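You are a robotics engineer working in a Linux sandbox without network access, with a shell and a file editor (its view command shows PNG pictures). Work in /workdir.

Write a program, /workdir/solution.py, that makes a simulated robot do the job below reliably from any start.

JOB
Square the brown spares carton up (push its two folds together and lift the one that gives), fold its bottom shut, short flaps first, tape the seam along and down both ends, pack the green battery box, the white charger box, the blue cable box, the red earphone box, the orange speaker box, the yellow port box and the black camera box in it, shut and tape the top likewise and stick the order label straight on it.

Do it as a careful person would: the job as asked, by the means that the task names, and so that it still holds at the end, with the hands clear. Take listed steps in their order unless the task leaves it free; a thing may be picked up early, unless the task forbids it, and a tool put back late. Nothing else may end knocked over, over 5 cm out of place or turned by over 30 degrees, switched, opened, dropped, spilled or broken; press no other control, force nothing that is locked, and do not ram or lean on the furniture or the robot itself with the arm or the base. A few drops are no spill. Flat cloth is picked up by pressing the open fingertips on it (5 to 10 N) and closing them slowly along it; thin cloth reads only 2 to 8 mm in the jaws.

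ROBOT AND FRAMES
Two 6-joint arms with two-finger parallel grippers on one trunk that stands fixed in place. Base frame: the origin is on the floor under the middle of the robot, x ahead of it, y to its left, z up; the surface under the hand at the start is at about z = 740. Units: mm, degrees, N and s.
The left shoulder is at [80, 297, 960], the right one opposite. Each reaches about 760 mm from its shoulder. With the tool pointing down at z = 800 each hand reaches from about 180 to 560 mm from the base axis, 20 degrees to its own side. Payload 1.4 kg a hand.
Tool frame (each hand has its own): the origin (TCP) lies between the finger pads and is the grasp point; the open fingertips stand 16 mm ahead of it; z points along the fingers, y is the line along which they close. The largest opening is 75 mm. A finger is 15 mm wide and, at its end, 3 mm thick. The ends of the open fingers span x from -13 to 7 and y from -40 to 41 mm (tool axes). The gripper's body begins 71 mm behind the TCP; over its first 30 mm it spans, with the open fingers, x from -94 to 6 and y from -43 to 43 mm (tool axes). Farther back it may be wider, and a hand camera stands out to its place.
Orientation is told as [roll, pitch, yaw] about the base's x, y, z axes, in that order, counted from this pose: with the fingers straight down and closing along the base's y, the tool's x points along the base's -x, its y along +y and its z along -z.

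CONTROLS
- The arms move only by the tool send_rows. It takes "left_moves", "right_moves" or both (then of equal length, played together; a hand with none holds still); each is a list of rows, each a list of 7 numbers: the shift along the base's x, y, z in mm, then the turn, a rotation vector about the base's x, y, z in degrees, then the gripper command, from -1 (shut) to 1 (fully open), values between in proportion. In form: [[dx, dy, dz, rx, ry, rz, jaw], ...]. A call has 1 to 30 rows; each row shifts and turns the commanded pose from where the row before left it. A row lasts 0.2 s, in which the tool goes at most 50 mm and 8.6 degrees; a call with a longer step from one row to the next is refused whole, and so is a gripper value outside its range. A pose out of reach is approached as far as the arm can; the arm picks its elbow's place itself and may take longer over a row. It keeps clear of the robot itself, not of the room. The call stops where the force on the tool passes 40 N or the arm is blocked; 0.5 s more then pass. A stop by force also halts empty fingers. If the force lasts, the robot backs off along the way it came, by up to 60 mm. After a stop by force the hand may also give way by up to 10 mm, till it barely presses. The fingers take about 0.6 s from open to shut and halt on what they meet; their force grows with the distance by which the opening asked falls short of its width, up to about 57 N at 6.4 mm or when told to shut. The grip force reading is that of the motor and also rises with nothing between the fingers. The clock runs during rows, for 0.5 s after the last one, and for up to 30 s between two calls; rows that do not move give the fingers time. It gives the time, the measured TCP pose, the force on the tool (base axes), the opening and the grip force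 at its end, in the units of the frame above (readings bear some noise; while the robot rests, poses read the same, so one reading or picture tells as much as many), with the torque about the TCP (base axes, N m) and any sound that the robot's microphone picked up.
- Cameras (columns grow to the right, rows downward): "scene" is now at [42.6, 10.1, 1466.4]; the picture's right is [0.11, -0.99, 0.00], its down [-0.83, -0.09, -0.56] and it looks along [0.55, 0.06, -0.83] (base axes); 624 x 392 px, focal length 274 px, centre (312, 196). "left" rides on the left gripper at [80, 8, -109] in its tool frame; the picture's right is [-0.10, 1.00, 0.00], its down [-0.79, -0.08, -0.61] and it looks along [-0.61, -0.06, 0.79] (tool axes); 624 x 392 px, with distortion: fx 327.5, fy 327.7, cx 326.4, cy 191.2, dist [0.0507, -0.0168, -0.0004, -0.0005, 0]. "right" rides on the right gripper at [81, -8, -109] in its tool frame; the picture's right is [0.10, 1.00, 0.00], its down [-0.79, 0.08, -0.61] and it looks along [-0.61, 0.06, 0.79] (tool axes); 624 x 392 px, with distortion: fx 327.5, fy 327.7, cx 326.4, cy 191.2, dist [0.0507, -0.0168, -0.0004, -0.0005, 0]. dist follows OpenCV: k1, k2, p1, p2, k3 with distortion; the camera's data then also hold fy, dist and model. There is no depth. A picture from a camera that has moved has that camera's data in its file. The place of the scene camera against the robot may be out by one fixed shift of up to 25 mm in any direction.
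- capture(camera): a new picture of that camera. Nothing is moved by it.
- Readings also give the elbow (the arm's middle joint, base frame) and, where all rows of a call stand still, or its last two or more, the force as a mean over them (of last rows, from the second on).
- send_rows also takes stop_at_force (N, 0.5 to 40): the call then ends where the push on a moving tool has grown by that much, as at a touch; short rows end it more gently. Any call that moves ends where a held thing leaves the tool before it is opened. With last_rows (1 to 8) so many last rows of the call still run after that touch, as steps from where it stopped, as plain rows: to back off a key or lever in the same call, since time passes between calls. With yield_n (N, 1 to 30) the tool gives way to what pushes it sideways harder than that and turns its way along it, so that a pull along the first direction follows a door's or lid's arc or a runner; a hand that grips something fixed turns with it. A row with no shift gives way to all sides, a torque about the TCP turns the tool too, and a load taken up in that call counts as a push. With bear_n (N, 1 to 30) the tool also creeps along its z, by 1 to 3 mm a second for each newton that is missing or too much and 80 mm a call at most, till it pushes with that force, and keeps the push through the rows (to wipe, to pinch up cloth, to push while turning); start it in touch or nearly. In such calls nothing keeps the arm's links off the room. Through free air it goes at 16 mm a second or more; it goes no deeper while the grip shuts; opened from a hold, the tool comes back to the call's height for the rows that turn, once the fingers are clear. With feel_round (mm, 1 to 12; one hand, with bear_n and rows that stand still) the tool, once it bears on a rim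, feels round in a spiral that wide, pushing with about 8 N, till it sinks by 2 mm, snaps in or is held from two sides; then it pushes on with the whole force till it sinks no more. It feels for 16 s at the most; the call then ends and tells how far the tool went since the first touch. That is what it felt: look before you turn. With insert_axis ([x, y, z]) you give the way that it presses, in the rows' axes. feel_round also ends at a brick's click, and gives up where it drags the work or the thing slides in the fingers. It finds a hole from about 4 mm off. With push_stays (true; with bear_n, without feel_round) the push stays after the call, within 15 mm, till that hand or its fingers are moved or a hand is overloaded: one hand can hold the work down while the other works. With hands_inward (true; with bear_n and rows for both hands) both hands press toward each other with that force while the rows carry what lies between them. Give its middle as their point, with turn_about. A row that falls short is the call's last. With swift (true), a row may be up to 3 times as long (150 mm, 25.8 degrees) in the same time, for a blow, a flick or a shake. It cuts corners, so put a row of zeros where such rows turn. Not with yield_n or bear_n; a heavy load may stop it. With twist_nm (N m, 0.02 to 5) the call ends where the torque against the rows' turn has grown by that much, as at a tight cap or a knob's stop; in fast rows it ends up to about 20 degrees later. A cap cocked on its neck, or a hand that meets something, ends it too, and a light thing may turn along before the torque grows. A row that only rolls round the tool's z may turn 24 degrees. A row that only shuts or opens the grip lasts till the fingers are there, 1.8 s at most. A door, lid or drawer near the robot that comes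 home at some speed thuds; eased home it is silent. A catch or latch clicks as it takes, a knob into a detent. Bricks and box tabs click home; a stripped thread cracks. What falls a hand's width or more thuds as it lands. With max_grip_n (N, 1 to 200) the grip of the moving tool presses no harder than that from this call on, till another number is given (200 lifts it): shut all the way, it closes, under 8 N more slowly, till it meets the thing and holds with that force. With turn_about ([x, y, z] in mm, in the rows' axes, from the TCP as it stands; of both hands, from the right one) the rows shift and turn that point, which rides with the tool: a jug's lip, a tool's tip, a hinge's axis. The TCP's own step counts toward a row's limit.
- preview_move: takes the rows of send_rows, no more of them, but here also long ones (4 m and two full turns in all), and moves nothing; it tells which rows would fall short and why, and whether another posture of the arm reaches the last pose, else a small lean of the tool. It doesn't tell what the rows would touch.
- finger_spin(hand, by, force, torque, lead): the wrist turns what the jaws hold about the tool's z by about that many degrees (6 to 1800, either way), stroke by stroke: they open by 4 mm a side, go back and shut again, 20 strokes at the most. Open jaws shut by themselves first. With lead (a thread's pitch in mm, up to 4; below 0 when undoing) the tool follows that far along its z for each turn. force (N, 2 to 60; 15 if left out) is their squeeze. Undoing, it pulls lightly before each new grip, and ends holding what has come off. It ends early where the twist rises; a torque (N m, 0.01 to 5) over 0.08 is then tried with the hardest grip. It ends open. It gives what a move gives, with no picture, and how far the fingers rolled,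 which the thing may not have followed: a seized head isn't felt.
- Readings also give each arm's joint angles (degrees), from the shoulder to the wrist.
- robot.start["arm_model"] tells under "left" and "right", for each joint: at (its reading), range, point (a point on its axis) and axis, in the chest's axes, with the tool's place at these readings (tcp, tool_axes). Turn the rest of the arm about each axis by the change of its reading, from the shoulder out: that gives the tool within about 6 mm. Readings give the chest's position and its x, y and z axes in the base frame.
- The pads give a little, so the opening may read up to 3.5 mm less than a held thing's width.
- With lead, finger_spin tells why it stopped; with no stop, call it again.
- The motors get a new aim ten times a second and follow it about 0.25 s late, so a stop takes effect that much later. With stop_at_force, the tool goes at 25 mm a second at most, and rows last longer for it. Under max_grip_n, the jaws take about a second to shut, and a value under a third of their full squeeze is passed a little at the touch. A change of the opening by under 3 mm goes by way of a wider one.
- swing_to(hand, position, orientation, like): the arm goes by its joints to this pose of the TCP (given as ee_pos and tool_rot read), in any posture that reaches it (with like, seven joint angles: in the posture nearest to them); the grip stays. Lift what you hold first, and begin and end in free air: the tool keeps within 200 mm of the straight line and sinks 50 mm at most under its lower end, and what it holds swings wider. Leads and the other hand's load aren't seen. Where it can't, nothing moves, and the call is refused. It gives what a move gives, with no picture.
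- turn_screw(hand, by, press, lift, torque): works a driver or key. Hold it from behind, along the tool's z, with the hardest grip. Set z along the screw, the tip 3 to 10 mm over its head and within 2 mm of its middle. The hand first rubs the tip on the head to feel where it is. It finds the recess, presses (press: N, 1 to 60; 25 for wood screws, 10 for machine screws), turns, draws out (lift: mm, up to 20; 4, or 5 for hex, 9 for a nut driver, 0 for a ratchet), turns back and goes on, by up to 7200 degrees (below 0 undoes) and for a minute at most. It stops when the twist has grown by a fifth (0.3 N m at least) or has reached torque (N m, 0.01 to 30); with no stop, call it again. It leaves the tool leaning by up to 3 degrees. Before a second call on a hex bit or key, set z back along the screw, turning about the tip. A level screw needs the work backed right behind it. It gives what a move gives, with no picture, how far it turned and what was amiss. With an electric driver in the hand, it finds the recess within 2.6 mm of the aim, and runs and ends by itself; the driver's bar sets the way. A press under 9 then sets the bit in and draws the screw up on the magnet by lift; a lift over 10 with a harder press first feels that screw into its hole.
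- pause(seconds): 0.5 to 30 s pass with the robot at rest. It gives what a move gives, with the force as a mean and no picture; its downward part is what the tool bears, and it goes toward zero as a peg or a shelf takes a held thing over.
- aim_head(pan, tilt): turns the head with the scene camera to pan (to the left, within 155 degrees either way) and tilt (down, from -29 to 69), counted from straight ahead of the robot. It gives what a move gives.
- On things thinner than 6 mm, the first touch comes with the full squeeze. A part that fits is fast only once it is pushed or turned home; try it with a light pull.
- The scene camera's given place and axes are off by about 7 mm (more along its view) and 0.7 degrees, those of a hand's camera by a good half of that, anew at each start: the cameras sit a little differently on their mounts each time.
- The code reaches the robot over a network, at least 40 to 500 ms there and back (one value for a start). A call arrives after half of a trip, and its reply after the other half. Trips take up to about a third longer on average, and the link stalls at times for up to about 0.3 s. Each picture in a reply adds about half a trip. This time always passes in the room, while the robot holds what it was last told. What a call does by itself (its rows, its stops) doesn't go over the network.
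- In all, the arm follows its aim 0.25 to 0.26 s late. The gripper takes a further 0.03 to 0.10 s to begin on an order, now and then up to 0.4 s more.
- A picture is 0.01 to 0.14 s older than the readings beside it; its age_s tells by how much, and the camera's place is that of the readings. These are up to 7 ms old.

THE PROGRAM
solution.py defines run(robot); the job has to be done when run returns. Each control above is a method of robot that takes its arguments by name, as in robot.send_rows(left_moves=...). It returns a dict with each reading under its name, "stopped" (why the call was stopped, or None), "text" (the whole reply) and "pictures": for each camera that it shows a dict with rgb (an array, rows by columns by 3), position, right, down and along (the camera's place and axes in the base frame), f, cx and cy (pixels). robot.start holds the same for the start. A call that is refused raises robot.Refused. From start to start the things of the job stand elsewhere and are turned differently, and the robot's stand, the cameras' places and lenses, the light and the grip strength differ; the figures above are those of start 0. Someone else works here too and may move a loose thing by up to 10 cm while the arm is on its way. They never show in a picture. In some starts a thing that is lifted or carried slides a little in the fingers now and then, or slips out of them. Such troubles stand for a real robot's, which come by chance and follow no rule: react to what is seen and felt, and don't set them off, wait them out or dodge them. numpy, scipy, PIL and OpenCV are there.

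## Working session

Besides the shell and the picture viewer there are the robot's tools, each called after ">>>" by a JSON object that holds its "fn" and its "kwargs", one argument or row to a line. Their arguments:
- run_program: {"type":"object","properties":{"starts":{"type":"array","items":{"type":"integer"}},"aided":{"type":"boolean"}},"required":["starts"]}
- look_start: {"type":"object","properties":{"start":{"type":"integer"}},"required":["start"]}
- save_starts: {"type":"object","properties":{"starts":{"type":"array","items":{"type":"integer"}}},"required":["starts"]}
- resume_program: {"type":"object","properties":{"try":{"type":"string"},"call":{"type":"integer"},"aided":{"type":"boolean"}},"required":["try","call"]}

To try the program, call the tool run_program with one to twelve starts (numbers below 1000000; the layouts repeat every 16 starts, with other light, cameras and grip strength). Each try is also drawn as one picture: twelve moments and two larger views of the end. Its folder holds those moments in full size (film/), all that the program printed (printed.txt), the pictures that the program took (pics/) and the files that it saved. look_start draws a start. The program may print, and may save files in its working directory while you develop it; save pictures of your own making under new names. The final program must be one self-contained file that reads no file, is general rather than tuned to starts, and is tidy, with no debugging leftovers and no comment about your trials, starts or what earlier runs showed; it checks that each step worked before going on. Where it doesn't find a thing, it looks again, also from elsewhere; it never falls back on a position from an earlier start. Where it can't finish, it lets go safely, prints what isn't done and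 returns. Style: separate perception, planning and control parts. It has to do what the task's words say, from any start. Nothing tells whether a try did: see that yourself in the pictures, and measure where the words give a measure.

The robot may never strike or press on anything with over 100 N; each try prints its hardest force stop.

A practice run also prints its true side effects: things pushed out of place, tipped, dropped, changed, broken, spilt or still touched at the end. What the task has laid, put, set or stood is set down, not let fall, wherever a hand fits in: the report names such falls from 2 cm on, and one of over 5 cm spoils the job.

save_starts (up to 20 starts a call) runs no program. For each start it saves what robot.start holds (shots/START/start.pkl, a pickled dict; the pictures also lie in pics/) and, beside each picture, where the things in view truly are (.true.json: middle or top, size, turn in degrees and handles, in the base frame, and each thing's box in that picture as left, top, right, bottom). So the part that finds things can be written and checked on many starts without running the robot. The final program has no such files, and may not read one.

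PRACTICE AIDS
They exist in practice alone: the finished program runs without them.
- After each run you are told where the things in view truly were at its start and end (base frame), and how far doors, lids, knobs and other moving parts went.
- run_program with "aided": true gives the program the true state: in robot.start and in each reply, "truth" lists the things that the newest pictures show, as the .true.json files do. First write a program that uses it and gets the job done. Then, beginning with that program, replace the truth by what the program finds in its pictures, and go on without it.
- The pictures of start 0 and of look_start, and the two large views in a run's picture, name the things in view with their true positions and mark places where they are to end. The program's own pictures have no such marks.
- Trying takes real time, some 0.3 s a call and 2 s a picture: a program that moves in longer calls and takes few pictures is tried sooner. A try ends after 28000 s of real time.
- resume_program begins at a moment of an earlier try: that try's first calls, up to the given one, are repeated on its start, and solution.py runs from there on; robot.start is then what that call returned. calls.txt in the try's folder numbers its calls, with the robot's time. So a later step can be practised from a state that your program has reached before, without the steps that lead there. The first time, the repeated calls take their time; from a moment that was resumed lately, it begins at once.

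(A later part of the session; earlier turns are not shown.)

>>> {"fn": "run_program", "kwargs": {
  "starts": [34,35,36,37,39,47,40,41,43,44,45,46],
  "aided": true
}}

```text
start 34: the program ran to its end; ended at 657 s after 293 calls; force stops 0; side effects: none; picture: runs/055_start34/film.png
truly, at the start (base frame, mm): brown spares carton middle [448.0, 99.0, 742.0], turned -99.0 degrees; green battery box middle [677.0, -11.0, 749.0], turned 13.0 degrees; brown spares carton inside top [404.0, 106.0, 828.0], turned -99.0 degrees; white charger box middle [407.0, 331.0, 757.0], turned -91.0 degrees; blue cable box middle [658.0, 340.0, 752.0], turned 179.0 degrees; red earphone box middle [370.0, 406.0, 754.0], turned 90.0 degrees; orange speaker box middle [528.0, 292.0, 753.0], turned 143.0 degrees; yellow port box middle [375.0, -242.0, 750.0], turned -109.0 degrees; black camera box middle [571.0, 376.0, 751.0], turned -139.0 degrees; order label middle [737.0, -326.0, 815.0], turned -131.0 degrees; brown spares carton back bottom flap middle [329.0, -55.0, 752.0], turned to 0.0 degrees (shut 90.0, open 0.0); brown spares carton back wall middle [422.0, -69.0, 752.0], turned to 178.0 degrees (shut 90.0, open 0.0); brown spares carton front bottom flap middle [355.0, 113.0, 742.0], turned to 0.0 degrees (shut 90.0, open 0.0); brown spares carton left bottom flap middle [364.0, 148.0, 749.0], turned to 0.0 degrees (shut 90.0, open 0.0); brown spares carton left wall middle [453.0, 134.0, 749.0], turned to 2.0 degrees (shut 90.0, open 0.0); brown spares carton back top flap middle [515.0, -83.0, 752.0], turned to 0.0 degrees (shut 90.0, open 0.0)
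truly, at the end (base frame, mm): brown spares carton middle [417.0, 20.0, 793.0], turned -60.0 degrees; green battery box middle [318.0, -99.0, 756.0], turned 30.0 degrees; brown spares carton inside top [342.0, -24.0, 748.0], turned -60.0 degrees; white charger box middle [407.0, 331.0, 757.0], turned -91.0 degrees; blue cable box middle [658.0, 340.0, 752.0], turned 179.0 degrees; red earphone box middle [370.0, 406.0, 754.0], turned 90.0 degrees; orange speaker box middle [528.0, 292.0, 753.0], turned 143.0 degrees; yellow port box middle [342.0, -445.0, 750.0], turned -117.0 degrees; black camera box middle [571.0, 376.0, 751.0], turned -139.0 degrees; order label middle [737.0, -326.0, 815.0], turned -131.0 degrees; brown spares carton left top flap middle [281.0, 79.0, 882.0], turned to -0.2 degrees (shut 90.0, open 0.0); brown spares carton right top flap middle [405.0, -132.0, 882.0], turned to -0.4 degrees (shut 90.0, open 0.0); brown spares carton back top flap middle [269.0, -73.0, 886.0], turned to -1.0 degrees (shut 90.0, open 0.0); brown spares carton right wall middle [405.0, -132.0, 792.0], turned to 87.9 degrees (shut 90.0, open 0.0); brown spares carton left wall middle [282.0, 79.0, 792.0], turned to 87.9 degrees (shut 90.0, open 0.0); red tape gun middle [443.0, -316.0, 769.0], turned 79.0 degrees
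truly, parts that move: brown spares carton back bottom flap turns from 90 (shut) to 0 (open) degrees: 0 at the start, 0 to 90.3 on the way, 90 at the end; brown spares carton back wall turns from 90 (shut) to 0 (open) degrees: 178 at the start, 45 to 178 on the way, 92.1 at the end; brown spares carton front bottom flap turns from 90 (shut) to 0 (open) degrees: 0 at the start, -0.9 to 90.3 on the way, 90 at the end; brown spares carton left bottom flap turns from 90 (shut) to 0 (open) degrees: 0 at the start, 0 to 147.3 on the way, 89.8 at the end; brown spares carton left wall turns from 90 (shut) to 0 (open) degrees: 2 at the start, 2 to 135 on the way, 87.9 at the end; brown spares carton back top flap turns from 90 (shut) to 0 (open) degrees: 0 at the start, -1.8 to 6.4 on the way, -1 at the end; brown spares carton left top flap turns from 90 (shut) to 0 (open) degrees: 0 at the start, -0.2 to 0 on the way, -0.2 at the end; brown spares carton front top flap turns from 90 (shut) to 0 (open) degrees: 0 at the start, 0 to 126.2 on the way, 72.1 at the end
#200 493s !! heard: thud, thud
#201 493s failed the green box is not in the carton
#230 543s failed a box is not to be seen
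#259 593s failed a box is not to be seen
#288 645s failed a box is not to be seen
Stopped, as a box is not to be seen. Not done: pack the green box; pack the blue box; pack the yellow box; pack the red box; pack the white box; pack the black box; pack the orange box; fold the short flaps of the top; turn the top's seam to the gun; shut and tape the top; stick the label on; put the tape gun back.
#293 657s end real 459 cpu 14

start 35: the program ran to its end; ended at 1080 s after 457 calls; force stops 0; side effects: none; picture: runs/055_start35/film.png
truly, at the start (base frame, mm): brown spares carton middle [438.0, -83.0, 742.0], turned -75.0 degrees; green battery box middle [665.0, 106.0, 749.0], turned -22.0 degrees; brown spares carton inside top [395.0, -95.0, 828.0], turned -75.0 degrees; white charger box middle [424.0, 133.0, 757.0], turned -151.0 degrees; blue cable box middle [422.0, 255.0, 752.0], turned 6.0 degrees; red earphone box middle [501.0, 237.0, 754.0], turned 18.0 degrees; orange speaker box middle [559.0, 123.0, 753.0], turned 28.0 degrees; yellow port box middle [307.0, -421.0, 750.0], turned -62.0 degrees; black camera box middle [314.0, 229.0, 751.0], turned 8.0 degrees; order label middle [682.0, -482.0, 815.0], turned -143.0 degrees; brown spares carton back bottom flap middle [391.0, -272.0, 752.0], turned to 0.0 degrees (shut 90.0, open 0.0); brown spares carton front bottom flap middle [347.0, -107.0, 742.0], turned to 0.0 degrees (shut 90.0, open 0.0); brown spares carton left bottom flap middle [342.0, -72.0, 749.0], turned to 0.0 degrees (shut 90.0, open 0.0); brown spares carton back wall middle [482.0, -247.0, 752.0], turned to 178.0 degrees (shut 90.0, open 0.0); brown spares carton left wall middle [429.0, -49.0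, 749.0], turned to 2.0 degrees (shut 90.0, open 0.0); brown spares carton left top flap middle [516.0, -26.0, 749.0], turned to 0.0 degrees (shut 90.0, open 0.0)
truly, at the end (base frame, mm): brown spares carton middle [438.0, -14.0, 792.0], turned -90.0 degrees; green battery box middle [382.0, -94.0, 756.0], turned -3.0 degrees; brown spares carton inside top [351.0, -14.0, 748.0], turned -90.0 degrees; white charger box middle [335.0, -21.0, 762.0], turned -2.0 degrees; blue cable box middle [319.0, -98.0, 759.0], turned -4.0 degrees; red earphone box middle [395.0, -21.0, 759.0], turned -2.0 degrees; orange speaker box middle [274.0, -246.0, 753.0], turned 22.0 degrees; yellow port box middle [320.0, 53.0, 757.0], turned -3.0 degrees; black camera box middle [393.0, -20.0, 784.0], turned -3.0 degrees; order label middle [682.0, -482.0, 815.0], turned -143.0 degrees; brown spares carton right top flap middle [352.0, -140.0, 882.0], turned to -1.4 degrees (shut 90.0, open 0.0); brown spares carton left top flap middle [350.0, 104.0, 882.0], turned to 0.7 degrees (shut 90.0, open 0.0); brown spares carton back top flap middle [264.0, -21.0, 886.0], turned to -0.1 degrees (shut 90.0, open 0.0); brown spares carton right wall middle [352.0, -139.0, 792.0], turned to 87.8 degrees (shut 90.0, open 0.0); brown spares carton left wall middle [350.0, 105.0, 792.0], turned to 87.8 degrees (shut 90.0, open 0.0); red tape gun middle [428.0, -389.0, 769.0], turned 79.0 degrees
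truly, parts that move: brown spares carton back bottom flap turns from 90 (shut) to 0 (open) degrees: 0 at the start, 0 to 90.3 on the way, 90 at the end; brown spares carton front bottom flap turns from 90 (shut) to 0 (open) degrees: 0 at the start, -0.7 to 90.3 on the way, 90.1 at the end; brown spares carton left bottom flap turns from 90 (shut) to 0 (open) degrees: 0 at the start, 0 to 148 on the way, 89.8 at the end; brown spares carton back wall turns from 90 (shut) to 0 (open) degrees: 178 at the start, 45 to 178 on the way, 92.2 at the end; brown spares carton left wall turns from 90 (shut) to 0 (open) degrees: 2 at the start, 2 to 135 on the way, 87.8 at the end; brown spares carton left top flap turns from 90 (shut) to 0 (open) degrees: 0 at the start, 0 to 0.9 on the way, 0.7 at the end; brown spares carton front top flap turns from 90 (shut) to 0 (open) degrees: 0 at the start, 0 to 3.2 on the way, 1.4 at the end; brown spares carton back top flap turns from 90 (shut) to 0 (open) degrees: 0 at the start, -1.9 to 0 on the way, -0.1 at the end
#345 850s failed the black box is not in the carton
#386 931s failed a box is not to be seen
#415 989s failed a box is not to be seen
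#452 1065s failed a box is not to be seen
Stopped, as a box is not to be seen. Not done: pack the black box; pack the orange box; fold the short flaps of the top; turn the top's seam to the gun; shut and tape the top; stick the label on; put the tape gun back.
#457 1080s end real 708 cpu 19

start 36: the program ran to its end; ended at 606 s after 260 calls; force stops 0; side effects: none; picture: runs/055_start36/film.png
truly, at the start (base frame, mm): brown spares carton middle [420.0, -19.0, 742.0], turned -111.0 degrees; green battery box middle [414.0, 179.0, 749.0], turned -13.0 degrees; brown spares carton inside top [378.0, -3.0, 828.0], turned -111.0 degrees; white charger box middle [275.0, 161.0, 757.0], turned 94.0 degrees; blue cable box middle [539.0, 227.0, 752.0], turned 122.0 degrees; red earphone box middle [274.0, 308.0, 754.0], turned -176.0 degrees; orange speaker box middle [556.0, 314.0, 753.0], turned 78.0 degrees; yellow port box middle [325.0, -331.0, 750.0], turned -60.0 degrees; black camera box middle [428.0, 282.0, 751.0], turned 16.0 degrees; order label middle [635.0, -394.0, 815.0], turned -132.0 degrees; brown spares carton back bottom flap middle [272.0, -145.0, 752.0], turned to 0.0 degrees (shut 90.0, open 0.0); brown spares carton back wall middle [360.0, -178.0, 752.0], turned to 178.0 degrees (shut 90.0, open 0.0); brown spares carton front bottom flap middle [332.0, 14.0, 742.0], turned to 0.0 degrees (shut 90.0, open 0.0); brown spares carton left bottom flap middle [348.0, 46.0, 749.0], turned to 0.0 degrees (shut 90.0, open 0.0); brown spares carton left wall middle [432.0, 14.0, 749.0], turned to 2.0 degrees (shut 90.0, open 0.0); brown spares carton back top flap middle [448.0, -211.0, 752.0], turned to 0.0 degrees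 (shut 90.0, open 0.0)
truly, at the end (base frame, mm): brown spares carton middle [369.0, -131.0, 876.0], turned -23.0 degrees; green battery box middle [384.0, 188.0, 749.0], turned -109.0 degrees; brown spares carton inside top [403.0, -51.0, 921.0], turned -23.0 degrees; white charger box middle [275.0, 161.0, 757.0], turned 94.0 degrees; blue cable box middle [539.0, 227.0, 752.0], turned 122.0 degrees; red earphone box middle [274.0, 308.0, 754.0], turned -176.0 degrees; orange speaker box middle [556.0, 314.0, 753.0], turned 78.0 degrees; yellow port box middle [422.0, -541.0, 750.0], turned -124.0 degrees; black camera box middle [428.0, 282.0, 751.0], turned 16.0 degrees; order label middle [635.0, -394.0, 815.0], turned -132.0 degrees; brown spares carton front bottom flap middle [386.0, -91.0, 927.0], turned to 90.1 degrees (shut 90.0, open 0.0); brown spares carton left bottom flap middle [332.0, -23.0, 923.0], turned to 90.1 degrees (shut 90.0, open 0.0); brown spares carton right bottom flap middle [478.0, -82.0, 923.0], turned to 90.6 degrees (shut 90.0, open 0.0); red tape gun middle [332.0, -395.0, 769.0], turned 80.0 degrees; brown spares carton back bottom flap middle [425.0, -13.0, 927.0], turned to 90.3 degrees (shut 90.0, open 0.0); brown spares carton left wall middle [293.0, -5.0, 876.0], turned to 87.9 degrees (shut 90.0, open 0.0)
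truly, parts that move: brown spares carton back bottom flap turns from 90 (shut) to 0 (open) degrees: 0 at the start, -1.5 to 90.3 on the way, 90.3 at the end; brown spares carton back wall turns from 90 (shut) to 0 (open) degrees: 178 at the start, 45 to 178 on the way, 92.1 at the end; brown spares carton front bottom flap turns from 90 (shut) to 0 (open) degrees: 0 at the start, -1.5 to 90.3 on the way, 90.1 at the end; brown spares carton left bottom flap turns from 90 (shut) to 0 (open) degrees: 0 at the start, 0 to 145.9 on the way, 90.1 at the end; brown spares carton left wall turns from 90 (shut) to 0 (open) degrees: 2 at the start, 2 to 135 on the way, 87.9 at the end; brown spares carton back top flap turns from 90 (shut) to 0 (open) degrees: 0 at the start, -2 to 0 on the way, -0.8 at the end; brown spares carton left top flap turns from 90 (shut) to 0 (open) degrees: 0 at the start, 0 to 0 on the way, -0 at the end; brown spares carton front top flap turns from 90 (shut) to 0 (open) degrees: 0 at the start, 0 to 1.7 on the way, 1.2 at the end
#169 421s failed the tape does not cover the seam and both ends
#228 556s failed the left hand has no room for its move
#237 568s failed the left hand has no room for its move
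#246 580s failed the left hand has no room for its move
#255 593s failed the left hand has no room for its move
Stopped, as the left hand has no room for its move. Not done: stand the carton upright; pack the green box; pack the blue box; pack the yellow box; pack the red box; pack the white box; pack the black box; pack the orange box; fold the short flaps of the top; turn the top's seam to the gun; shut and tape the top; stick the label on; put the tape gun back.
#260 606s end real 435 cpu 12

start 37: the program ran to its end; ended at 919 s after 443 calls; force stops 0; side effects: none; picture: runs/055_start37/film.png
truly, at the start (base frame, mm): brown spares carton middle [387.0, 41.0, 742.0], turned -94.0 degrees; green battery box middle [399.0, 232.0, 749.0], turned -110.0 degrees; brown spares carton inside top [343.0, 44.0, 828.0], turned -94.0 degrees; white charger box middle [295.0, 263.0, 757.0], turned -118.0 degrees; blue cable box middle [578.0, 71.0, 752.0], turned -40.0 degrees; red earphone box middle [258.0, 353.0, 754.0], turned -9.0 degrees; orange speaker box middle [505.0, 296.0, 753.0], turned 159.0 degrees; yellow port box middle [297.0, -343.0, 750.0], turned -65.0 degrees; black camera box middle [492.0, 211.0, 751.0], turned 162.0 degrees; order label middle [642.0, -343.0, 815.0], turned -136.0 degrees; brown spares carton back bottom flap middle [281.0, -122.0, 752.0], turned to 0.0 degrees (shut 90.0, open 0.0); brown spares carton back wall middle [374.0, -129.0, 752.0], turned to 178.0 degrees (shut 90.0, open 0.0); brown spares carton front bottom flap middle [294.0, 48.0, 742.0], turned to 0.0 degrees (shut 90.0, open 0.0); brown spares carton left bottom flap middle [300.0, 83.0, 749.0], turned to 0.0 degrees (shut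 90.0, open 0.0); brown spares carton left wall middle [390.0, 76.0, 749.0], turned to 2.0 degrees (shut 90.0, open 0.0); brown spares carton back top flap middle [468.0, -136.0, 752.0], turned to 0.0 degrees (shut 90.0, open 0.0)
truly, at the end (base frame, mm): brown spares carton middle [471.0, -7.0, 792.0], turned -90.0 degrees; green battery box middle [413.0, -83.0, 756.0], turned 179.0 degrees; white charger box middle [357.0, -24.0, 763.0], turned -178.0 degrees; blue cable box middle [351.0, 59.0, 759.0], turned 0.0 degrees; red earphone box middle [421.0, -16.0, 767.0], turned -180.0 degrees; orange speaker box middle [505.0, 296.0, 753.0], turned 159.0 degrees; yellow port box middle [361.0, 54.0, 781.0], turned 8.0 degrees; black camera box middle [416.0, 10.0, 784.0], turned 0.0 degrees; order label middle [642.0, -343.0, 815.0], turned -136.0 degrees; brown spares carton right top flap middle [383.0, -132.0, 882.0], turned to 0.1 degrees (shut 90.0, open 0.0); brown spares carton left top flap middle [384.0, 111.0, 882.0], turned to 1.5 degrees (shut 90.0, open 0.0); red tape gun middle [347.0, -354.0, 769.0], turned 81.0 degrees; brown spares carton back top flap middle [297.0, -13.0, 886.0], turned to 0.1 degrees (shut 90.0, open 0.0); brown spares carton right wall middle [383.0, -132.0, 792.0], turned to 87.8 degrees (shut 90.0, open 0.0); brown spares carton left wall middle [384.0, 112.0, 792.0], turned to 87.8 degrees (shut 90.0, open 0.0); brown spares carton front top flap middle [470.0, -7.0, 886.0], turned to 1.1 degrees (shut 90.0, open 0.0)
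truly, parts that move: brown spares carton back bottom flap turns from 90 (shut) to 0 (open) degrees: 0 at the start, 0 to 90.3 on the way, 90 at the end; brown spares carton back wall turns from 90 (shut) to 0 (open) degrees: 178 at the start, 45 to 178 on the way, 92.2 at the end; brown spares carton front bottom flap turns from 90 (shut) to 0 (open) degrees: 0 at the start, -0.5 to 90.3 on the way, 90 at the end; brown spares carton left bottom flap turns from 90 (shut) to 0 (open) degrees: 0 at the start, 0 to 145.7 on the way, 89.7 at the end; brown spares carton left wall turns from 90 (shut) to 0 (open) degrees: 2 at the start, 2 to 135 on the way, 87.8 at the end; brown spares carton back top flap turns from 90 (shut) to 0 (open) degrees: 0 at the start, 0 to 0.6 on the way, 0.1 at the end; brown spares carton left top flap turns from 90 (shut) to 0 (open) degrees: 0 at the start, -0.7 to 4.1 on the way, 1.5 at the end; brown spares carton front top flap turns from 90 (shut) to 0 (open) degrees: 0 at the start, 0 to 1.9 on the way, 1.1 at the end
#77 150s !! stopped in row 23 (right hand): the arm was blocked (hand on something outside); the commanded pose is now the measured one
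#77 150s failed stopped in row 23 (right hand): the arm was blocked (hand on something outside); the commanded pose is now the measured one
#174 360s !! stopped in row 30 (right hand): the arm was blocked; the commanded pose is now the measured one
#174 360s failed stopped in row 30 (right hand): the arm was blocked; the commanded pose is now the measured one
#175 362s !! stopped in row 2 (right hand): the arm was blocked; the commanded pose is now the measured one
#177 366s !! stopped in row 6 (right hand): the arm was blocked; the commanded pose is now the measured one
While drawing back, stopped in row 6 (right hand): the arm was blocked; the commanded pose is now the measured one.
#348 748s failed the black box is not in the carton
#377 797s failed a box is not to be seen
#407 850s failed a box is not to be seen
#437 904s failed a box is not to be seen
Stopped, as a box is not to be seen. Not done: pack the black box; pack the orange box; fold the short flaps of the top; turn the top's seam to the gun; shut and tape the top; stick the label on; put the tape gun back.
#443 918s end real 649 cpu 18

start 39: the program ran to its end; ended at 934 s after 456 calls; force stops 0; side effects: none; picture: runs/055_start39/film.png
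truly, at the start (base frame, mm): brown spares carton middle [523.0, -87.0, 742.0], turned -100.0 degrees; green battery box middle [547.0, 227.0, 749.0], turned 51.0 degrees; brown spares carton inside top [479.0, -79.0, 828.0], turned -100.0 degrees; white charger box middle [379.0, 130.0, 757.0], turned 167.0 degrees; blue cable box middle [722.0, -102.0, 752.0], turned 53.0 degrees; red earphone box middle [421.0, 231.0, 754.0], turned -140.0 degrees; orange speaker box middle [678.0, 191.0, 753.0], turned 149.0 degrees; yellow port box middle [480.0, -414.0, 750.0], turned -116.0 degrees; black camera box middle [743.0, 35.0, 751.0], turned 151.0 degrees; order label middle [779.0, -458.0, 815.0], turned -147.0 degrees; brown spares carton back bottom flap middle [400.0, -237.0, 752.0], turned to 0.0 degrees (shut 90.0, open 0.0); brown spares carton back wall middle [492.0, -254.0, 752.0], turned to 178.0 degrees (shut 90.0, open 0.0); brown spares carton front bottom flap middle [431.0, -70.0, 742.0], turned to 0.0 degrees (shut 90.0, open 0.0); brown spares carton left bottom flap middle [441.0, -36.0, 749.0], turned to 0.0 degrees (shut 90.0, open 0.0); brown spares carton left wall middle [529.0, -52.0, 749.0], turned to 2.0 degrees (shut 90.0, open 0.0); brown spares carton back top flap middle [585.0, -271.0, 752.0], turned to 0.0 degrees (shut 90.0, open 0.0)
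truly, at the end (base frame, mm): brown spares carton middle [517.0, -44.0, 791.0], turned -99.0 degrees; green battery box middle [451.0, -119.0, 764.0], turned -6.0 degrees; white charger box middle [362.0, 136.0, 757.0], turned 144.0 degrees; blue cable box middle [423.0, 39.0, 776.0], turned 167.0 degrees; red earphone box middle [470.0, -44.0, 764.0], turned 173.0 degrees; orange speaker box middle [678.0, 191.0, 753.0], turned 149.0 degrees; yellow port box middle [429.0, 34.0, 797.0], turned -11.0 degrees; black camera box middle [743.0, 35.0, 751.0], turned 151.0 degrees; order label middle [779.0, -458.0, 815.0], turned -147.0 degrees; brown spares carton right top flap middle [427.0, -156.0, 895.0], turned to -0.0 degrees (shut 90.0, open 0.0); brown spares carton back top flap middle [362.0, -25.0, 913.0], turned to -1.4 degrees (shut 90.0, open 0.0); brown spares carton left top flap middle [467.0, 84.0, 895.0], turned to 0.0 degrees (shut 90.0, open 0.0); brown spares carton right wall middle [412.0, -154.0, 806.0], turned to 87.9 degrees (shut 90.0, open 0.0); red tape gun middle [449.0, -398.0, 769.0], turned 79.0 degrees; brown spares carton back wall middle [347.0, -23.0, 821.0], turned to 92.1 degrees (shut 90.0, open 0.0); brown spares carton left wall middle [452.0, 87.0, 806.0], turned to 87.9 degrees (shut 90.0, open 0.0)
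truly, parts that move: brown spares carton back bottom flap turns from 90 (shut) to 0 (open) degrees: 0 at the start, 0 to 90.3 on the way, 90 at the end; brown spares carton back wall turns from 90 (shut) to 0 (open) degrees: 178 at the start, 45 to 178 on the way, 92.1 at the end; brown spares carton front bottom flap turns from 90 (shut) to 0 (open) degrees: 0 at the start, -0.7 to 90.3 on the way, 90 at the end; brown spares carton left bottom flap turns from 90 (shut) to 0 (open) degrees: 0 at the start, 0 to 146.7 on the way, 89.8 at the end; brown spares carton left wall turns from 90 (shut) to 0 (open) degrees: 2 at the start, 2 to 135 on the way, 87.9 at the end; brown spares carton back top flap turns from 90 (shut) to 0 (open) degrees: 0 at the start, -1.5 to 0 on the way, -1.4 at the end; brown spares carton left top flap turns from 90 (shut) to 0 (open) degrees: 0 at the start, 0 to 0.2 on the way, 0 at the end; brown spares carton front top flap turns from 90 (shut) to 0 (open) degrees: 0 at the start, 0 to 1.8 on the way, 1 at the end
#61 129s !! stopped in row 22 (left hand): the arm was blocked (hand on something outside); the commanded pose is now the measured one
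#61 129s failed stopped in row 22 (left hand): the arm was blocked (hand on something outside); the commanded pose is now the measured one
#222 505s failed the green box is not in the carton
#246 556s failed the right hand has missed its grasp
#313 687s failed the carton has moved
#364 778s failed a box is not to be seen
#393 826s failed a box is not to be seen
#422 874s failed a box is not to be seen
#451 923s failed a box is not to be seen
Stopped, as a box is not to be seen. Not done: pack the white box; pack the black box; pack the orange box; fold the short flaps of the top; turn the top's seam to the gun; shut and tape the top; stick the label on; put the tape gun back.
#456 934s end real 648 cpu 20

start 47: the program ran to its end; ended at 499 s after 210 calls; force stops 0; side effects: none; picture: runs/055_start47/film.png
truly, at the start (base frame, mm): brown spares carton middle [442.0, 14.0, 742.0], turned -76.0 degrees; green battery box middle [480.0, 229.0, 749.0], turned -152.0 degrees; brown spares carton inside top [398.0, 3.0, 828.0], turned -76.0 degrees; white charger box middle [363.0, 198.0, 757.0], turned -40.0 degrees; blue cable box middle [599.0, 231.0, 752.0], turned -86.0 degrees; red earphone box middle [333.0, 285.0, 754.0], turned -99.0 degrees; orange speaker box middle [536.0, 362.0, 753.0], turned -75.0 degrees; yellow port box middle [345.0, -327.0, 750.0], turned -100.0 degrees; black camera box middle [421.0, 325.0, 751.0], turned 45.0 degrees; order label middle [748.0, -350.0, 815.0], turned -127.0 degrees; brown spares carton front bottom flap middle [351.0, -9.0, 742.0], turned to 0.0 degrees (shut 90.0, open 0.0); brown spares carton left bottom flap middle [346.0, 26.0, 749.0], turned to 0.0 degrees (shut 90.0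, open 0.0); brown spares carton back bottom flap middle [393.0, -174.0, 752.0], turned to 0.0 degrees (shut 90.0, open 0.0); brown spares carton left wall middle [433.0, 48.0, 749.0], turned to 2.0 degrees (shut 90.0, open 0.0); brown spares carton back wall middle [484.0, -151.0, 752.0], turned to 178.0 degrees (shut 90.0, open 0.0); brown spares carton left top flap middle [520.0, 70.0, 749.0], turned to 0.0 degrees (shut 90.0, open 0.0)
truly, at the end (base frame, mm): brown spares carton middle [373.0, -102.0, 876.0], turned -26.0 degrees; green battery box middle [480.0, 249.0, 749.0], turned -162.0 degrees; brown spares carton inside top [411.0, -24.0, 921.0], turned -26.0 degrees; white charger box middle [336.0, 392.0, 757.0], turned -71.0 degrees; blue cable box middle [599.0, 231.0, 752.0], turned -86.0 degrees; red earphone box middle [333.0, 285.0, 754.0], turned -99.0 degrees; orange speaker box middle [536.0, 362.0, 753.0], turned -75.0 degrees; yellow port box middle [345.0, -327.0, 750.0], turned -100.0 degrees; black camera box middle [421.0, 325.0, 751.0], turned 45.0 degrees; order label middle [748.0, -350.0, 815.0], turned -127.0 degrees; brown spares carton front bottom flap middle [392.0, -63.0, 927.0], turned to 90.3 degrees (shut 90.0, open 0.0); brown spares carton left bottom flap middle [343.0, 8.0, 923.0], turned to 90.4 degrees (shut 90.0, open 0.0); brown spares carton left wall middle [305.0, 28.0, 876.0], turned to 87.8 degrees (shut 90.0, open 0.0); brown spares carton right bottom flap middle [485.0, -59.0, 922.0], turned to 91.2 degrees (shut 90.0, open 0.0); brown spares carton back bottom flap middle [436.0, 12.0, 927.0], turned to 90.3 degrees (shut 90.0, open 0.0); brown spares carton back wall middle [456.0, 51.0, 876.0], turned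 to 92.2 degrees (shut 90.0, open 0.0)
truly, parts that move: brown spares carton front bottom flap turns from 90 (shut) to 0 (open) degrees: 0 at the start, -1.4 to 90.3 on the way, 90.3 at the end; brown spares carton left bottom flap turns from 90 (shut) to 0 (open) degrees: 0 at the start, 0 to 148.9 on the way, 90.4 at the end; brown spares carton back bottom flap turns from 90 (shut) to 0 (open) degrees: 0 at the start, -1.4 to 90.3 on the way, 90.3 at the end; brown spares carton left wall turns from 90 (shut) to 0 (open) degrees: 2 at the start, 2 to 135 on the way, 87.8 at the end; brown spares carton back wall turns from 90 (shut) to 0 (open) degrees: 178 at the start, 45 to 178 on the way, 92.2 at the end; brown spares carton left top flap turns from 90 (shut) to 0 (open) degrees: 0 at the start, 0 to 0 on the way, -0 at the end; brown spares carton front top flap turns from 90 (shut) to 0 (open) degrees: 0 at the start, 0 to 2.2 on the way, 1.9 at the end; brown spares carton back top flap turns from 90 (shut) to 0 (open) degrees: 0 at the start, -1.2 to 0 on the way, -0.9 at the end
#165 397s failed the carton has moved
#178 425s failed the carton has moved
#191 452s failed the carton has moved
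#204 480s failed the carton has moved
Stopped, as the carton has moved. Not done: stand the carton upright; pack the green box; pack the blue box; pack the yellow box; pack the red box; pack the white box; pack the black box; pack the orange box; fold the short flaps of the top; turn the top's seam to the gun; shut and tape the top; stick the label on; put the tape gun back.
#210 498s end real 341 cpu 10

start 40: the program ran to its end; ended at 749 s after 334 calls; force stops 0; side effects: none; picture: runs/055_start40/film.png
truly, at the start (base frame, mm): brown spares carton middle [387.0, 98.0, 742.0], turned -89.0 degrees; green battery box middle [584.0, 106.0, 749.0], turned -150.0 degrees; brown spares carton inside top [342.0, 97.0, 828.0], turned -89.0 degrees; white charger box middle [265.0, 300.0, 757.0], turned -74.0 degrees; blue cable box middle [436.0, 268.0, 752.0], turned -98.0 degrees; red earphone box middle [364.0, 380.0, 754.0], turned -163.0 degrees; orange speaker box middle [585.0, 222.0, 753.0], turned 178.0 degrees; yellow port box middle [310.0, -267.0, 750.0], turned -60.0 degrees; black camera box middle [575.0, 364.0, 751.0], turned 25.0 degrees; order label middle [651.0, -319.0, 815.0], turned -134.0 degrees; brown spares carton back bottom flap middle [295.0, -73.0, 752.0], turned to 0.0 degrees (shut 90.0, open 0.0); brown spares carton front bottom flap middle [293.0, 96.0, 742.0], turned to 0.0 degrees (shut 90.0, open 0.0); brown spares carton back wall middle [389.0, -72.0, 752.0], turned to 178.0 degrees (shut 90.0, open 0.0); brown spares carton left bottom flap middle [296.0, 132.0, 749.0], turned to 0.0 degrees (shut 90.0, open 0.0); brown spares carton left wall middle [386.0, 133.0, 749.0], turned to 2.0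 degrees (shut 90.0, open 0.0); brown spares carton left top flap middle [476.0, 134.0, 749.0], turned to 0.0 degrees (shut 90.0, open 0.0)
truly, at the end (base frame, mm): brown spares carton middle [447.0, -27.0, 792.0], turned -92.0 degrees; green battery box middle [385.0, -102.0, 756.0], turned 178.0 degrees; brown spares carton inside top [360.0, -24.0, 748.0], turned -92.0 degrees; white charger box middle [259.0, 297.0, 771.0], turned -73.0 degrees; red earphone box middle [397.0, -25.0, 758.0], turned -179.0 degrees; orange speaker box middle [585.0, 222.0, 753.0], turned 178.0 degrees; yellow port box middle [333.0, 43.0, 757.0], turned -1.0 degrees; black camera box middle [575.0, 364.0, 751.0], turned 25.0 degrees; order label middle [651.0, -319.0, 815.0], turned -134.0 degrees; brown spares carton right top flap middle [356.0, -149.0, 882.0], turned to -0.0 degrees (shut 90.0, open 0.0); brown spares carton left top flap middle [364.0, 95.0, 882.0], turned to -0.0 degrees (shut 90.0, open 0.0); brown spares carton back top flap middle [273.0, -27.0, 886.0], turned to -0.1 degrees (shut 90.0, open 0.0); red tape gun middle [332.0, -313.0, 769.0], turned 68.0 degrees; brown spares carton right wall middle [356.0, -149.0, 792.0], turned to 87.8 degrees (shut 90.0, open 0.0); brown spares carton left wall middle [364.0, 95.0, 792.0], turned to 87.8 degrees (shut 90.0, open 0.0); brown spares carton front top flap middle [446.0, -27.0, 886.0], turned to 1.0 degrees (shut 90.0, open 0.0)
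truly, parts that move: brown spares carton back bottom flap turns from 90 (shut) to 0 (open) degrees: 0 at the start, 0 to 90.3 on the way, 90.1 at the end; brown spares carton front bottom flap turns from 90 (shut) to 0 (open) degrees: 0 at the start, -0.6 to 90.3 on the way, 90.2 at the end; brown spares carton back wall turns from 90 (shut) to 0 (open) degrees: 178 at the start, 45 to 178 on the way, 92.2 at the end; brown spares carton left bottom flap turns from 90 (shut) to 0 (open) degrees: 0 at the start, 0 to 147.1 on the way, 89.9 at the end; brown spares carton left wall turns from 90 (shut) to 0 (open) degrees: 2 at the start, 2 to 135 on the way, 87.8 at the end; brown spares carton left top flap turns from 90 (shut) to 0 (open) degrees: 0 at the start, 0 to 0 on the way, -0 at the end; brown spares carton front top flap turns from 90 (shut) to 0 (open) degrees: 0 at the start, 0 to 2.4 on the way, 1 at the end; brown spares carton back top flap turns from 90 (shut) to 0 (open) degrees: 0 at the start, -1.2 to 0 on the way, -0.1 at the end
#264 613s failed the left hand has missed its grasp
#290 669s failed the white box is never where it was seen
#304 691s failed the left hand has missed its grasp
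#329 739s failed the left hand has missed its grasp
Stopped, as the left hand has missed its grasp. Not done: pack the white box; pack the black box; pack the orange box; fold the short flaps of the top; turn the top's seam to the gun; shut and tape the top; stick the label on; put the tape gun back.
#334 749s end real 511 cpu 14

start 41: the program ran to its end; ended at 972 s after 441 calls; force stops 0; side effects: none; picture: runs/055_start41/film.png
truly, at the start (base frame, mm): brown spares carton middle [514.0, -56.0, 742.0], turned -88.0 degrees; green battery box middle [501.0, 157.0, 749.0], turned -89.0 degrees; brown spares carton inside top [470.0, -58.0, 828.0], turned -88.0 degrees; white charger box middle [382.0, 141.0, 757.0], turned -61.0 degrees; blue cable box middle [596.0, 129.0, 752.0], turned 21.0 degrees; red earphone box middle [398.0, 241.0, 754.0], turned -26.0 degrees; orange speaker box middle [646.0, 226.0, 753.0], turned -30.0 degrees; yellow port box middle [400.0, -434.0, 750.0], turned -97.0 degrees; black camera box middle [512.0, 246.0, 751.0], turned -87.0 degrees; order label middle [767.0, -439.0, 815.0], turned -137.0 degrees; brown spares carton front bottom flap middle [421.0, -60.0, 742.0], turned to 0.0 degrees (shut 90.0, open 0.0); brown spares carton back bottom flap middle [428.0, -230.0, 752.0], turned to 0.0 degrees (shut 90.0, open 0.0); brown spares carton left bottom flap middle [423.0, -25.0, 749.0], turned to 0.0 degrees (shut 90.0, open 0.0); brown spares carton right bottom flap middle [433.0, -265.0, 745.0], turned to -0.0 degrees (shut 90.0, open 0.0); brown spares carton back wall middle [522.0, -226.0, 752.0], turned to 178.0 degrees (shut 90.0, open 0.0); brown spares carton left wall middle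 [513.0, -21.0, 749.0], turned to 2.0 degrees (shut 90.0, open 0.0)
truly, at the end (base frame, mm): brown spares carton middle [480.0, 61.0, 792.0], turned -30.0 degrees; order label middle [436.0, -66.0, 845.0], turned -122.0 degrees; brown spares carton back top flap middle [418.0, -54.0, 843.0], turned to 90.2 degrees (shut 90.0, open 0.0); brown spares carton left top flap middle [370.0, 25.0, 839.0], turned to 89.9 degrees (shut 90.0, open 0.0); brown spares carton back wall middle [396.0, -91.0, 792.0], turned to 91.4 degrees (shut 90.0, open 0.0); brown spares carton left wall middle [333.0, 46.0, 792.0], turned to 88.6 degrees (shut 90.0, open 0.0); brown spares carton front top flap middle [458.0, 24.0, 843.0], turned to 90.2 degrees (shut 90.0, open 0.0); brown spares carton right top flap middle [505.0, -55.0, 839.0], turned to 89.9 degrees (shut 90.0, open 0.0); red tape gun middle [496.0, -459.0, 769.0], turned 6.0 degrees
truly, parts that move: brown spares carton front bottom flap turns from 90 (shut) to 0 (open) degrees: 0 at the start, -0.7 to 90.3 on the way, 90 at the end; brown spares carton back bottom flap turns from 90 (shut) to 0 (open) degrees: 0 at the start, 0 to 90.3 on the way, 90 at the end; brown spares carton left bottom flap turns from 90 (shut) to 0 (open) degrees: 0 at the start, 0 to 145.3 on the way, 89.7 at the end; brown spares carton right bottom flap turns from 90 (shut) to 0 (open) degrees: -0 at the start, -0 to 148.5 on the way, 89.7 at the end; brown spares carton back wall turns from 90 (shut) to 0 (open) degrees: 178 at the start, 45 to 178 on the way, 91.4 at the end; brown spares carton left wall turns from 90 (shut) to 0 (open) degrees: 2 at the start, 2 to 135 on the way, 88.6 at the end; brown spares carton left top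 flap turns from 90 (shut) to 0 (open) degrees: 0 at the start, 0 to 145.8 on the way, 89.9 at the end; brown spares carton front top flap turns from 90 (shut) to 0 (open) degrees: 0 at the start, 0 to 90.3 on the way, 90.2 at the end
The order is packed, taped and labelled.
#441 971s end real 706 cpu 16

start 43: the program ran to its end; ended at 1082 s after 485 calls; force stops 0; side effects: none; picture: runs/055_start43/film.png
truly, at the start (base frame, mm): brown spares carton middle [443.0, 59.0, 742.0], turned -92.0 degrees; green battery box middle [350.0, 286.0, 749.0], turned 46.0 degrees; brown spares carton inside top [399.0, 61.0, 828.0], turned -92.0 degrees; white charger box middle [427.0, 401.0, 757.0], turned -130.0 degrees; blue cable box middle [513.0, 240.0, 752.0], turned 85.0 degrees; red earphone box middle [248.0, 265.0, 754.0], turned -9.0 degrees; orange speaker box middle [539.0, 401.0, 753.0], turned 68.0 degrees; yellow port box middle [291.0, -266.0, 750.0], turned -83.0 degrees; black camera box middle [322.0, 396.0, 751.0], turned -93.0 degrees; brown spares carton back bottom flap middle [343.0, -107.0, 752.0], turned to 0.0 degrees (shut 90.0, open 0.0); brown spares carton front bottom flap middle [349.0, 62.0, 742.0], turned to 0.0 degrees (shut 90.0, open 0.0); brown spares carton back wall middle [437.0, -111.0, 752.0], turned to 178.0 degrees (shut 90.0, open 0.0); brown spares carton left bottom flap middle [355.0, 97.0, 749.0], turned to 0.0 degrees (shut 90.0, open 0.0); brown spares carton left wall middle [444.0, 94.0, 749.0], turned to 2.0 degrees (shut 90.0, open 0.0); brown spares carton left top flap middle [534.0, 91.0, 749.0], turned to 0.0 degrees (shut 90.0, open 0.0); brown spares carton back top flap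 middle [531.0, -114.0, 752.0], turned to 0.0 degrees (shut 90.0, open 0.0)
truly, at the end (base frame, mm): brown spares carton middle [474.0, 67.0, 792.0], turned -32.0 degrees; order label middle [515.0, -22.0, 845.0], turned 92.0 degrees; red tape gun middle [423.0, -330.0, 769.0], turned 79.0 degrees; brown spares carton left top flap middle [364.0, 35.0, 839.0], turned to 90.0 degrees (shut 90.0, open 0.0); brown spares carton back top flap middle [409.0, -45.0, 843.0], turned to 90.2 degrees (shut 90.0, open 0.0); brown spares carton back wall middle [386.0, -82.0, 792.0], turned to 91.3 degrees (shut 90.0, open 0.0); brown spares carton left wall middle [327.0, 57.0, 792.0], turned to 88.7 degrees (shut 90.0, open 0.0); brown spares carton front top flap middle [452.0, 31.0, 843.0], turned to 90.3 degrees (shut 90.0, open 0.0); brown spares carton right top flap middle [497.0, -49.0, 839.0], turned to 90.0 degrees (shut 90.0, open 0.0)
truly, parts that move: brown spares carton back bottom flap turns from 90 (shut) to 0 (open) degrees: 0 at the start, 0 to 90.3 on the way, 90 at the end; brown spares carton front bottom flap turns from 90 (shut) to 0 (open) degrees: 0 at the start, -0.5 to 90.3 on the way, 90 at the end; brown spares carton back wall turns from 90 (shut) to 0 (open) degrees: 178 at the start, 45 to 178 on the way, 91.3 at the end; brown spares carton left bottom flap turns from 90 (shut) to 0 (open) degrees: 0 at the start, 0 to 148.4 on the way, 89.8 at the end; brown spares carton left wall turns from 90 (shut) to 0 (open) degrees: 2 at the start, 2 to 135 on the way, 88.7 at the end; brown spares carton left top flap turns from 90 (shut) to 0 (open) degrees: 0 at the start, 0 to 145.8 on the way, 90 at the end; brown spares carton back top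 flap turns from 90 (shut) to 0 (open) degrees: 0 at the start, -1.3 to 90.3 on the way, 90.2 at the end; brown spares carton front top flap turns from 90 (shut) to 0 (open) degrees: 0 at the start, 0 to 90.3 on the way, 90.3 at the end
#147 336s !! stopped in row 30 (right hand): the arm was blocked; the commanded pose is now the measured one
#147 336s failed stopped in row 30 (right hand): the arm was blocked; the commanded pose is now the measured one
#154 354s !! heard: thud
#155 355s !! stopped in row 2 (right hand): the held thing left the tool; the commanded pose is now the measured one
While drawing back, stopped in row 2 (right hand): the held thing left the tool; the commanded pose is now the measured one.
#209 466s failed the tape has torn
#447 1013s failed the carton has moved
#458 1034s failed the label is not on its feeder
#469 1052s failed the label is not on its feeder
#480 1069s failed the label is not on its feeder
Stopped, as the label is not on its feeder. Not done: stick the label on; put the tape gun back.
#485 1081s end real 798 cpu 20

start 44: the program ran to its end; ended at 782 s after 387 calls; force stops 1, the hardest at 40 N; side effects: none; picture: runs/055_start44/film.png
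truly, at the start (base frame, mm): brown spares carton middle [411.0, -13.0, 742.0], turned -88.0 degrees; green battery box middle [467.0, 193.0, 749.0], turned -117.0 degrees; brown spares carton inside top [367.0, -15.0, 828.0], turned -88.0 degrees; white charger box middle [581.0, 145.0, 757.0], turned 12.0 degrees; blue cable box middle [591.0, 327.0, 752.0], turned -174.0 degrees; red earphone box middle [292.0, 251.0, 754.0], turned -63.0 degrees; orange speaker box middle [272.0, 159.0, 753.0], turned -174.0 degrees; yellow port box middle [288.0, -342.0, 750.0], turned -72.0 degrees; black camera box middle [381.0, 210.0, 751.0], turned -159.0 degrees; order label middle [641.0, -430.0, 815.0], turned -135.0 degrees; brown spares carton front bottom flap middle [318.0, -16.0, 742.0], turned to 0.0 degrees (shut 90.0, open 0.0); brown spares carton back bottom flap middle [324.0, -186.0, 752.0], turned to 0.0 degrees (shut 90.0, open 0.0); brown spares carton left bottom flap middle [320.0, 19.0, 749.0], turned to 0.0 degrees (shut 90.0, open 0.0); brown spares carton back wall middle [418.0, -183.0, 752.0], turned to 178.0 degrees (shut 90.0, open 0.0); brown spares carton left wall middle [410.0, 22.0, 749.0], turned to 2.0 degrees (shut 90.0, open 0.0); brown spares carton front top flap middle [505.0, -9.0, 742.0], turned to 0.0 degrees (shut 90.0, open 0.0)
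truly, at the end (base frame, mm): brown spares carton middle [438.0, -25.0, 792.0], turned -93.0 degrees; green battery box middle [379.0, -93.0, 756.0], turned 178.0 degrees; brown spares carton inside top [352.0, -21.0, 748.0], turned -93.0 degrees; white charger box middle [453.0, 292.0, 763.0], turned 111.0 degrees; blue cable box middle [319.0, -96.0, 759.0], turned 178.0 degrees; red earphone box middle [391.0, -25.0, 758.0], turned 178.0 degrees; orange speaker box middle [273.0, 173.0, 753.0], turned -162.0 degrees; yellow port box middle [321.0, 42.0, 757.0], turned -2.0 degrees; black camera box middle [381.0, 210.0, 751.0], turned -159.0 degrees; order label middle [641.0, -430.0, 815.0], turned -135.0 degrees; brown spares carton right top flap middle [346.0, -141.0, 882.0], turned to 7.4 degrees (shut 90.0, open 0.0); brown spares carton left top flap middle [357.0, 96.0, 882.0], turned to 1.3 degrees (shut 90.0, open 0.0); brown spares carton back top flap middle [265.0, -24.0, 886.0], turned to 0.8 degrees (shut 90.0, open 0.0); brown spares carton right wall middle [346.0, -146.0, 792.0], turned to 87.8 degrees (shut 90.0, open 0.0); red tape gun middle [400.0, -309.0, 769.0], turned 55.0 degrees; brown spares carton left wall middle [357.0, 97.0, 792.0], turned to 87.8 degrees (shut 90.0, open 0.0)
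truly, parts that move: brown spares carton front bottom flap turns from 90 (shut) to 0 (open) degrees: 0 at the start, -0.3 to 90.3 on the way, 90.1 at the end; brown spares carton back bottom flap turns from 90 (shut) to 0 (open) degrees: 0 at the start, 0 to 90.3 on the way, 90.1 at the end; brown spares carton left bottom flap turns from 90 (shut) to 0 (open) degrees: 0 at the start, 0 to 146.4 on the way, 89.9 at the end; brown spares carton back wall turns from 90 (shut) to 0 (open) degrees: 178 at the start, 45 to 178 on the way, 92.2 at the end; brown spares carton left wall turns from 90 (shut) to 0 (open) degrees: 2 at the start, 2 to 135 on the way, 87.8 at the end; brown spares carton front top flap turns from 90 (shut) to 0 (open) degrees: 0 at the start, 0 to 2 on the way, 1 at the end; brown spares carton back top flap turns from 90 (shut) to 0 (open) degrees: 0 at the start, -2 to 1.1 on the way, 0.8 at the end; brown spares carton left top flap turns from 90 (shut) to 0 (open) degrees: 0 at the start, 0 to 9.9 on the way, 1.3 at the end
#39 81s failed the left hand has missed its grasp
#226 495s !! left hand out of reach, approached as far as the arm can: row 1 (row 1: joint 4 at its end (1 is at the shoulder); short by 4.0 mm and 0.0 degrees)
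#226 495s failed the left hand fell short of its way
#228 497s !! stopped in row 3 (left hand): the force on the tool passed its limit at 40 N (the readings are from after the stop); the commanded pose is now the measured one
While drawing back, stopped in row 3 (left hand): the force on the tool passed its limit at 40 N (the readings are from after the stop); the commanded pose is now the measured one.
#326 679s failed the left hand has missed its grasp
#344 707s failed the left hand has missed its grasp
#363 739s failed the left hand has missed its grasp
#382 772s failed the left hand has missed its grasp
Stopped, as the left hand has missed its grasp. Not done: pack the white box; pack the black box; pack the orange box; fold the short flaps of the top; turn the top's seam to the gun; shut and tape the top; stick the label on; put the tape gun back.
#387 782s end real 540 cpu 16

start 45: the program ran to its end; ended at 891 s after 419 calls; force stops 4, the hardest at 43 N; side effects: none; picture: runs/055_start45/film.png
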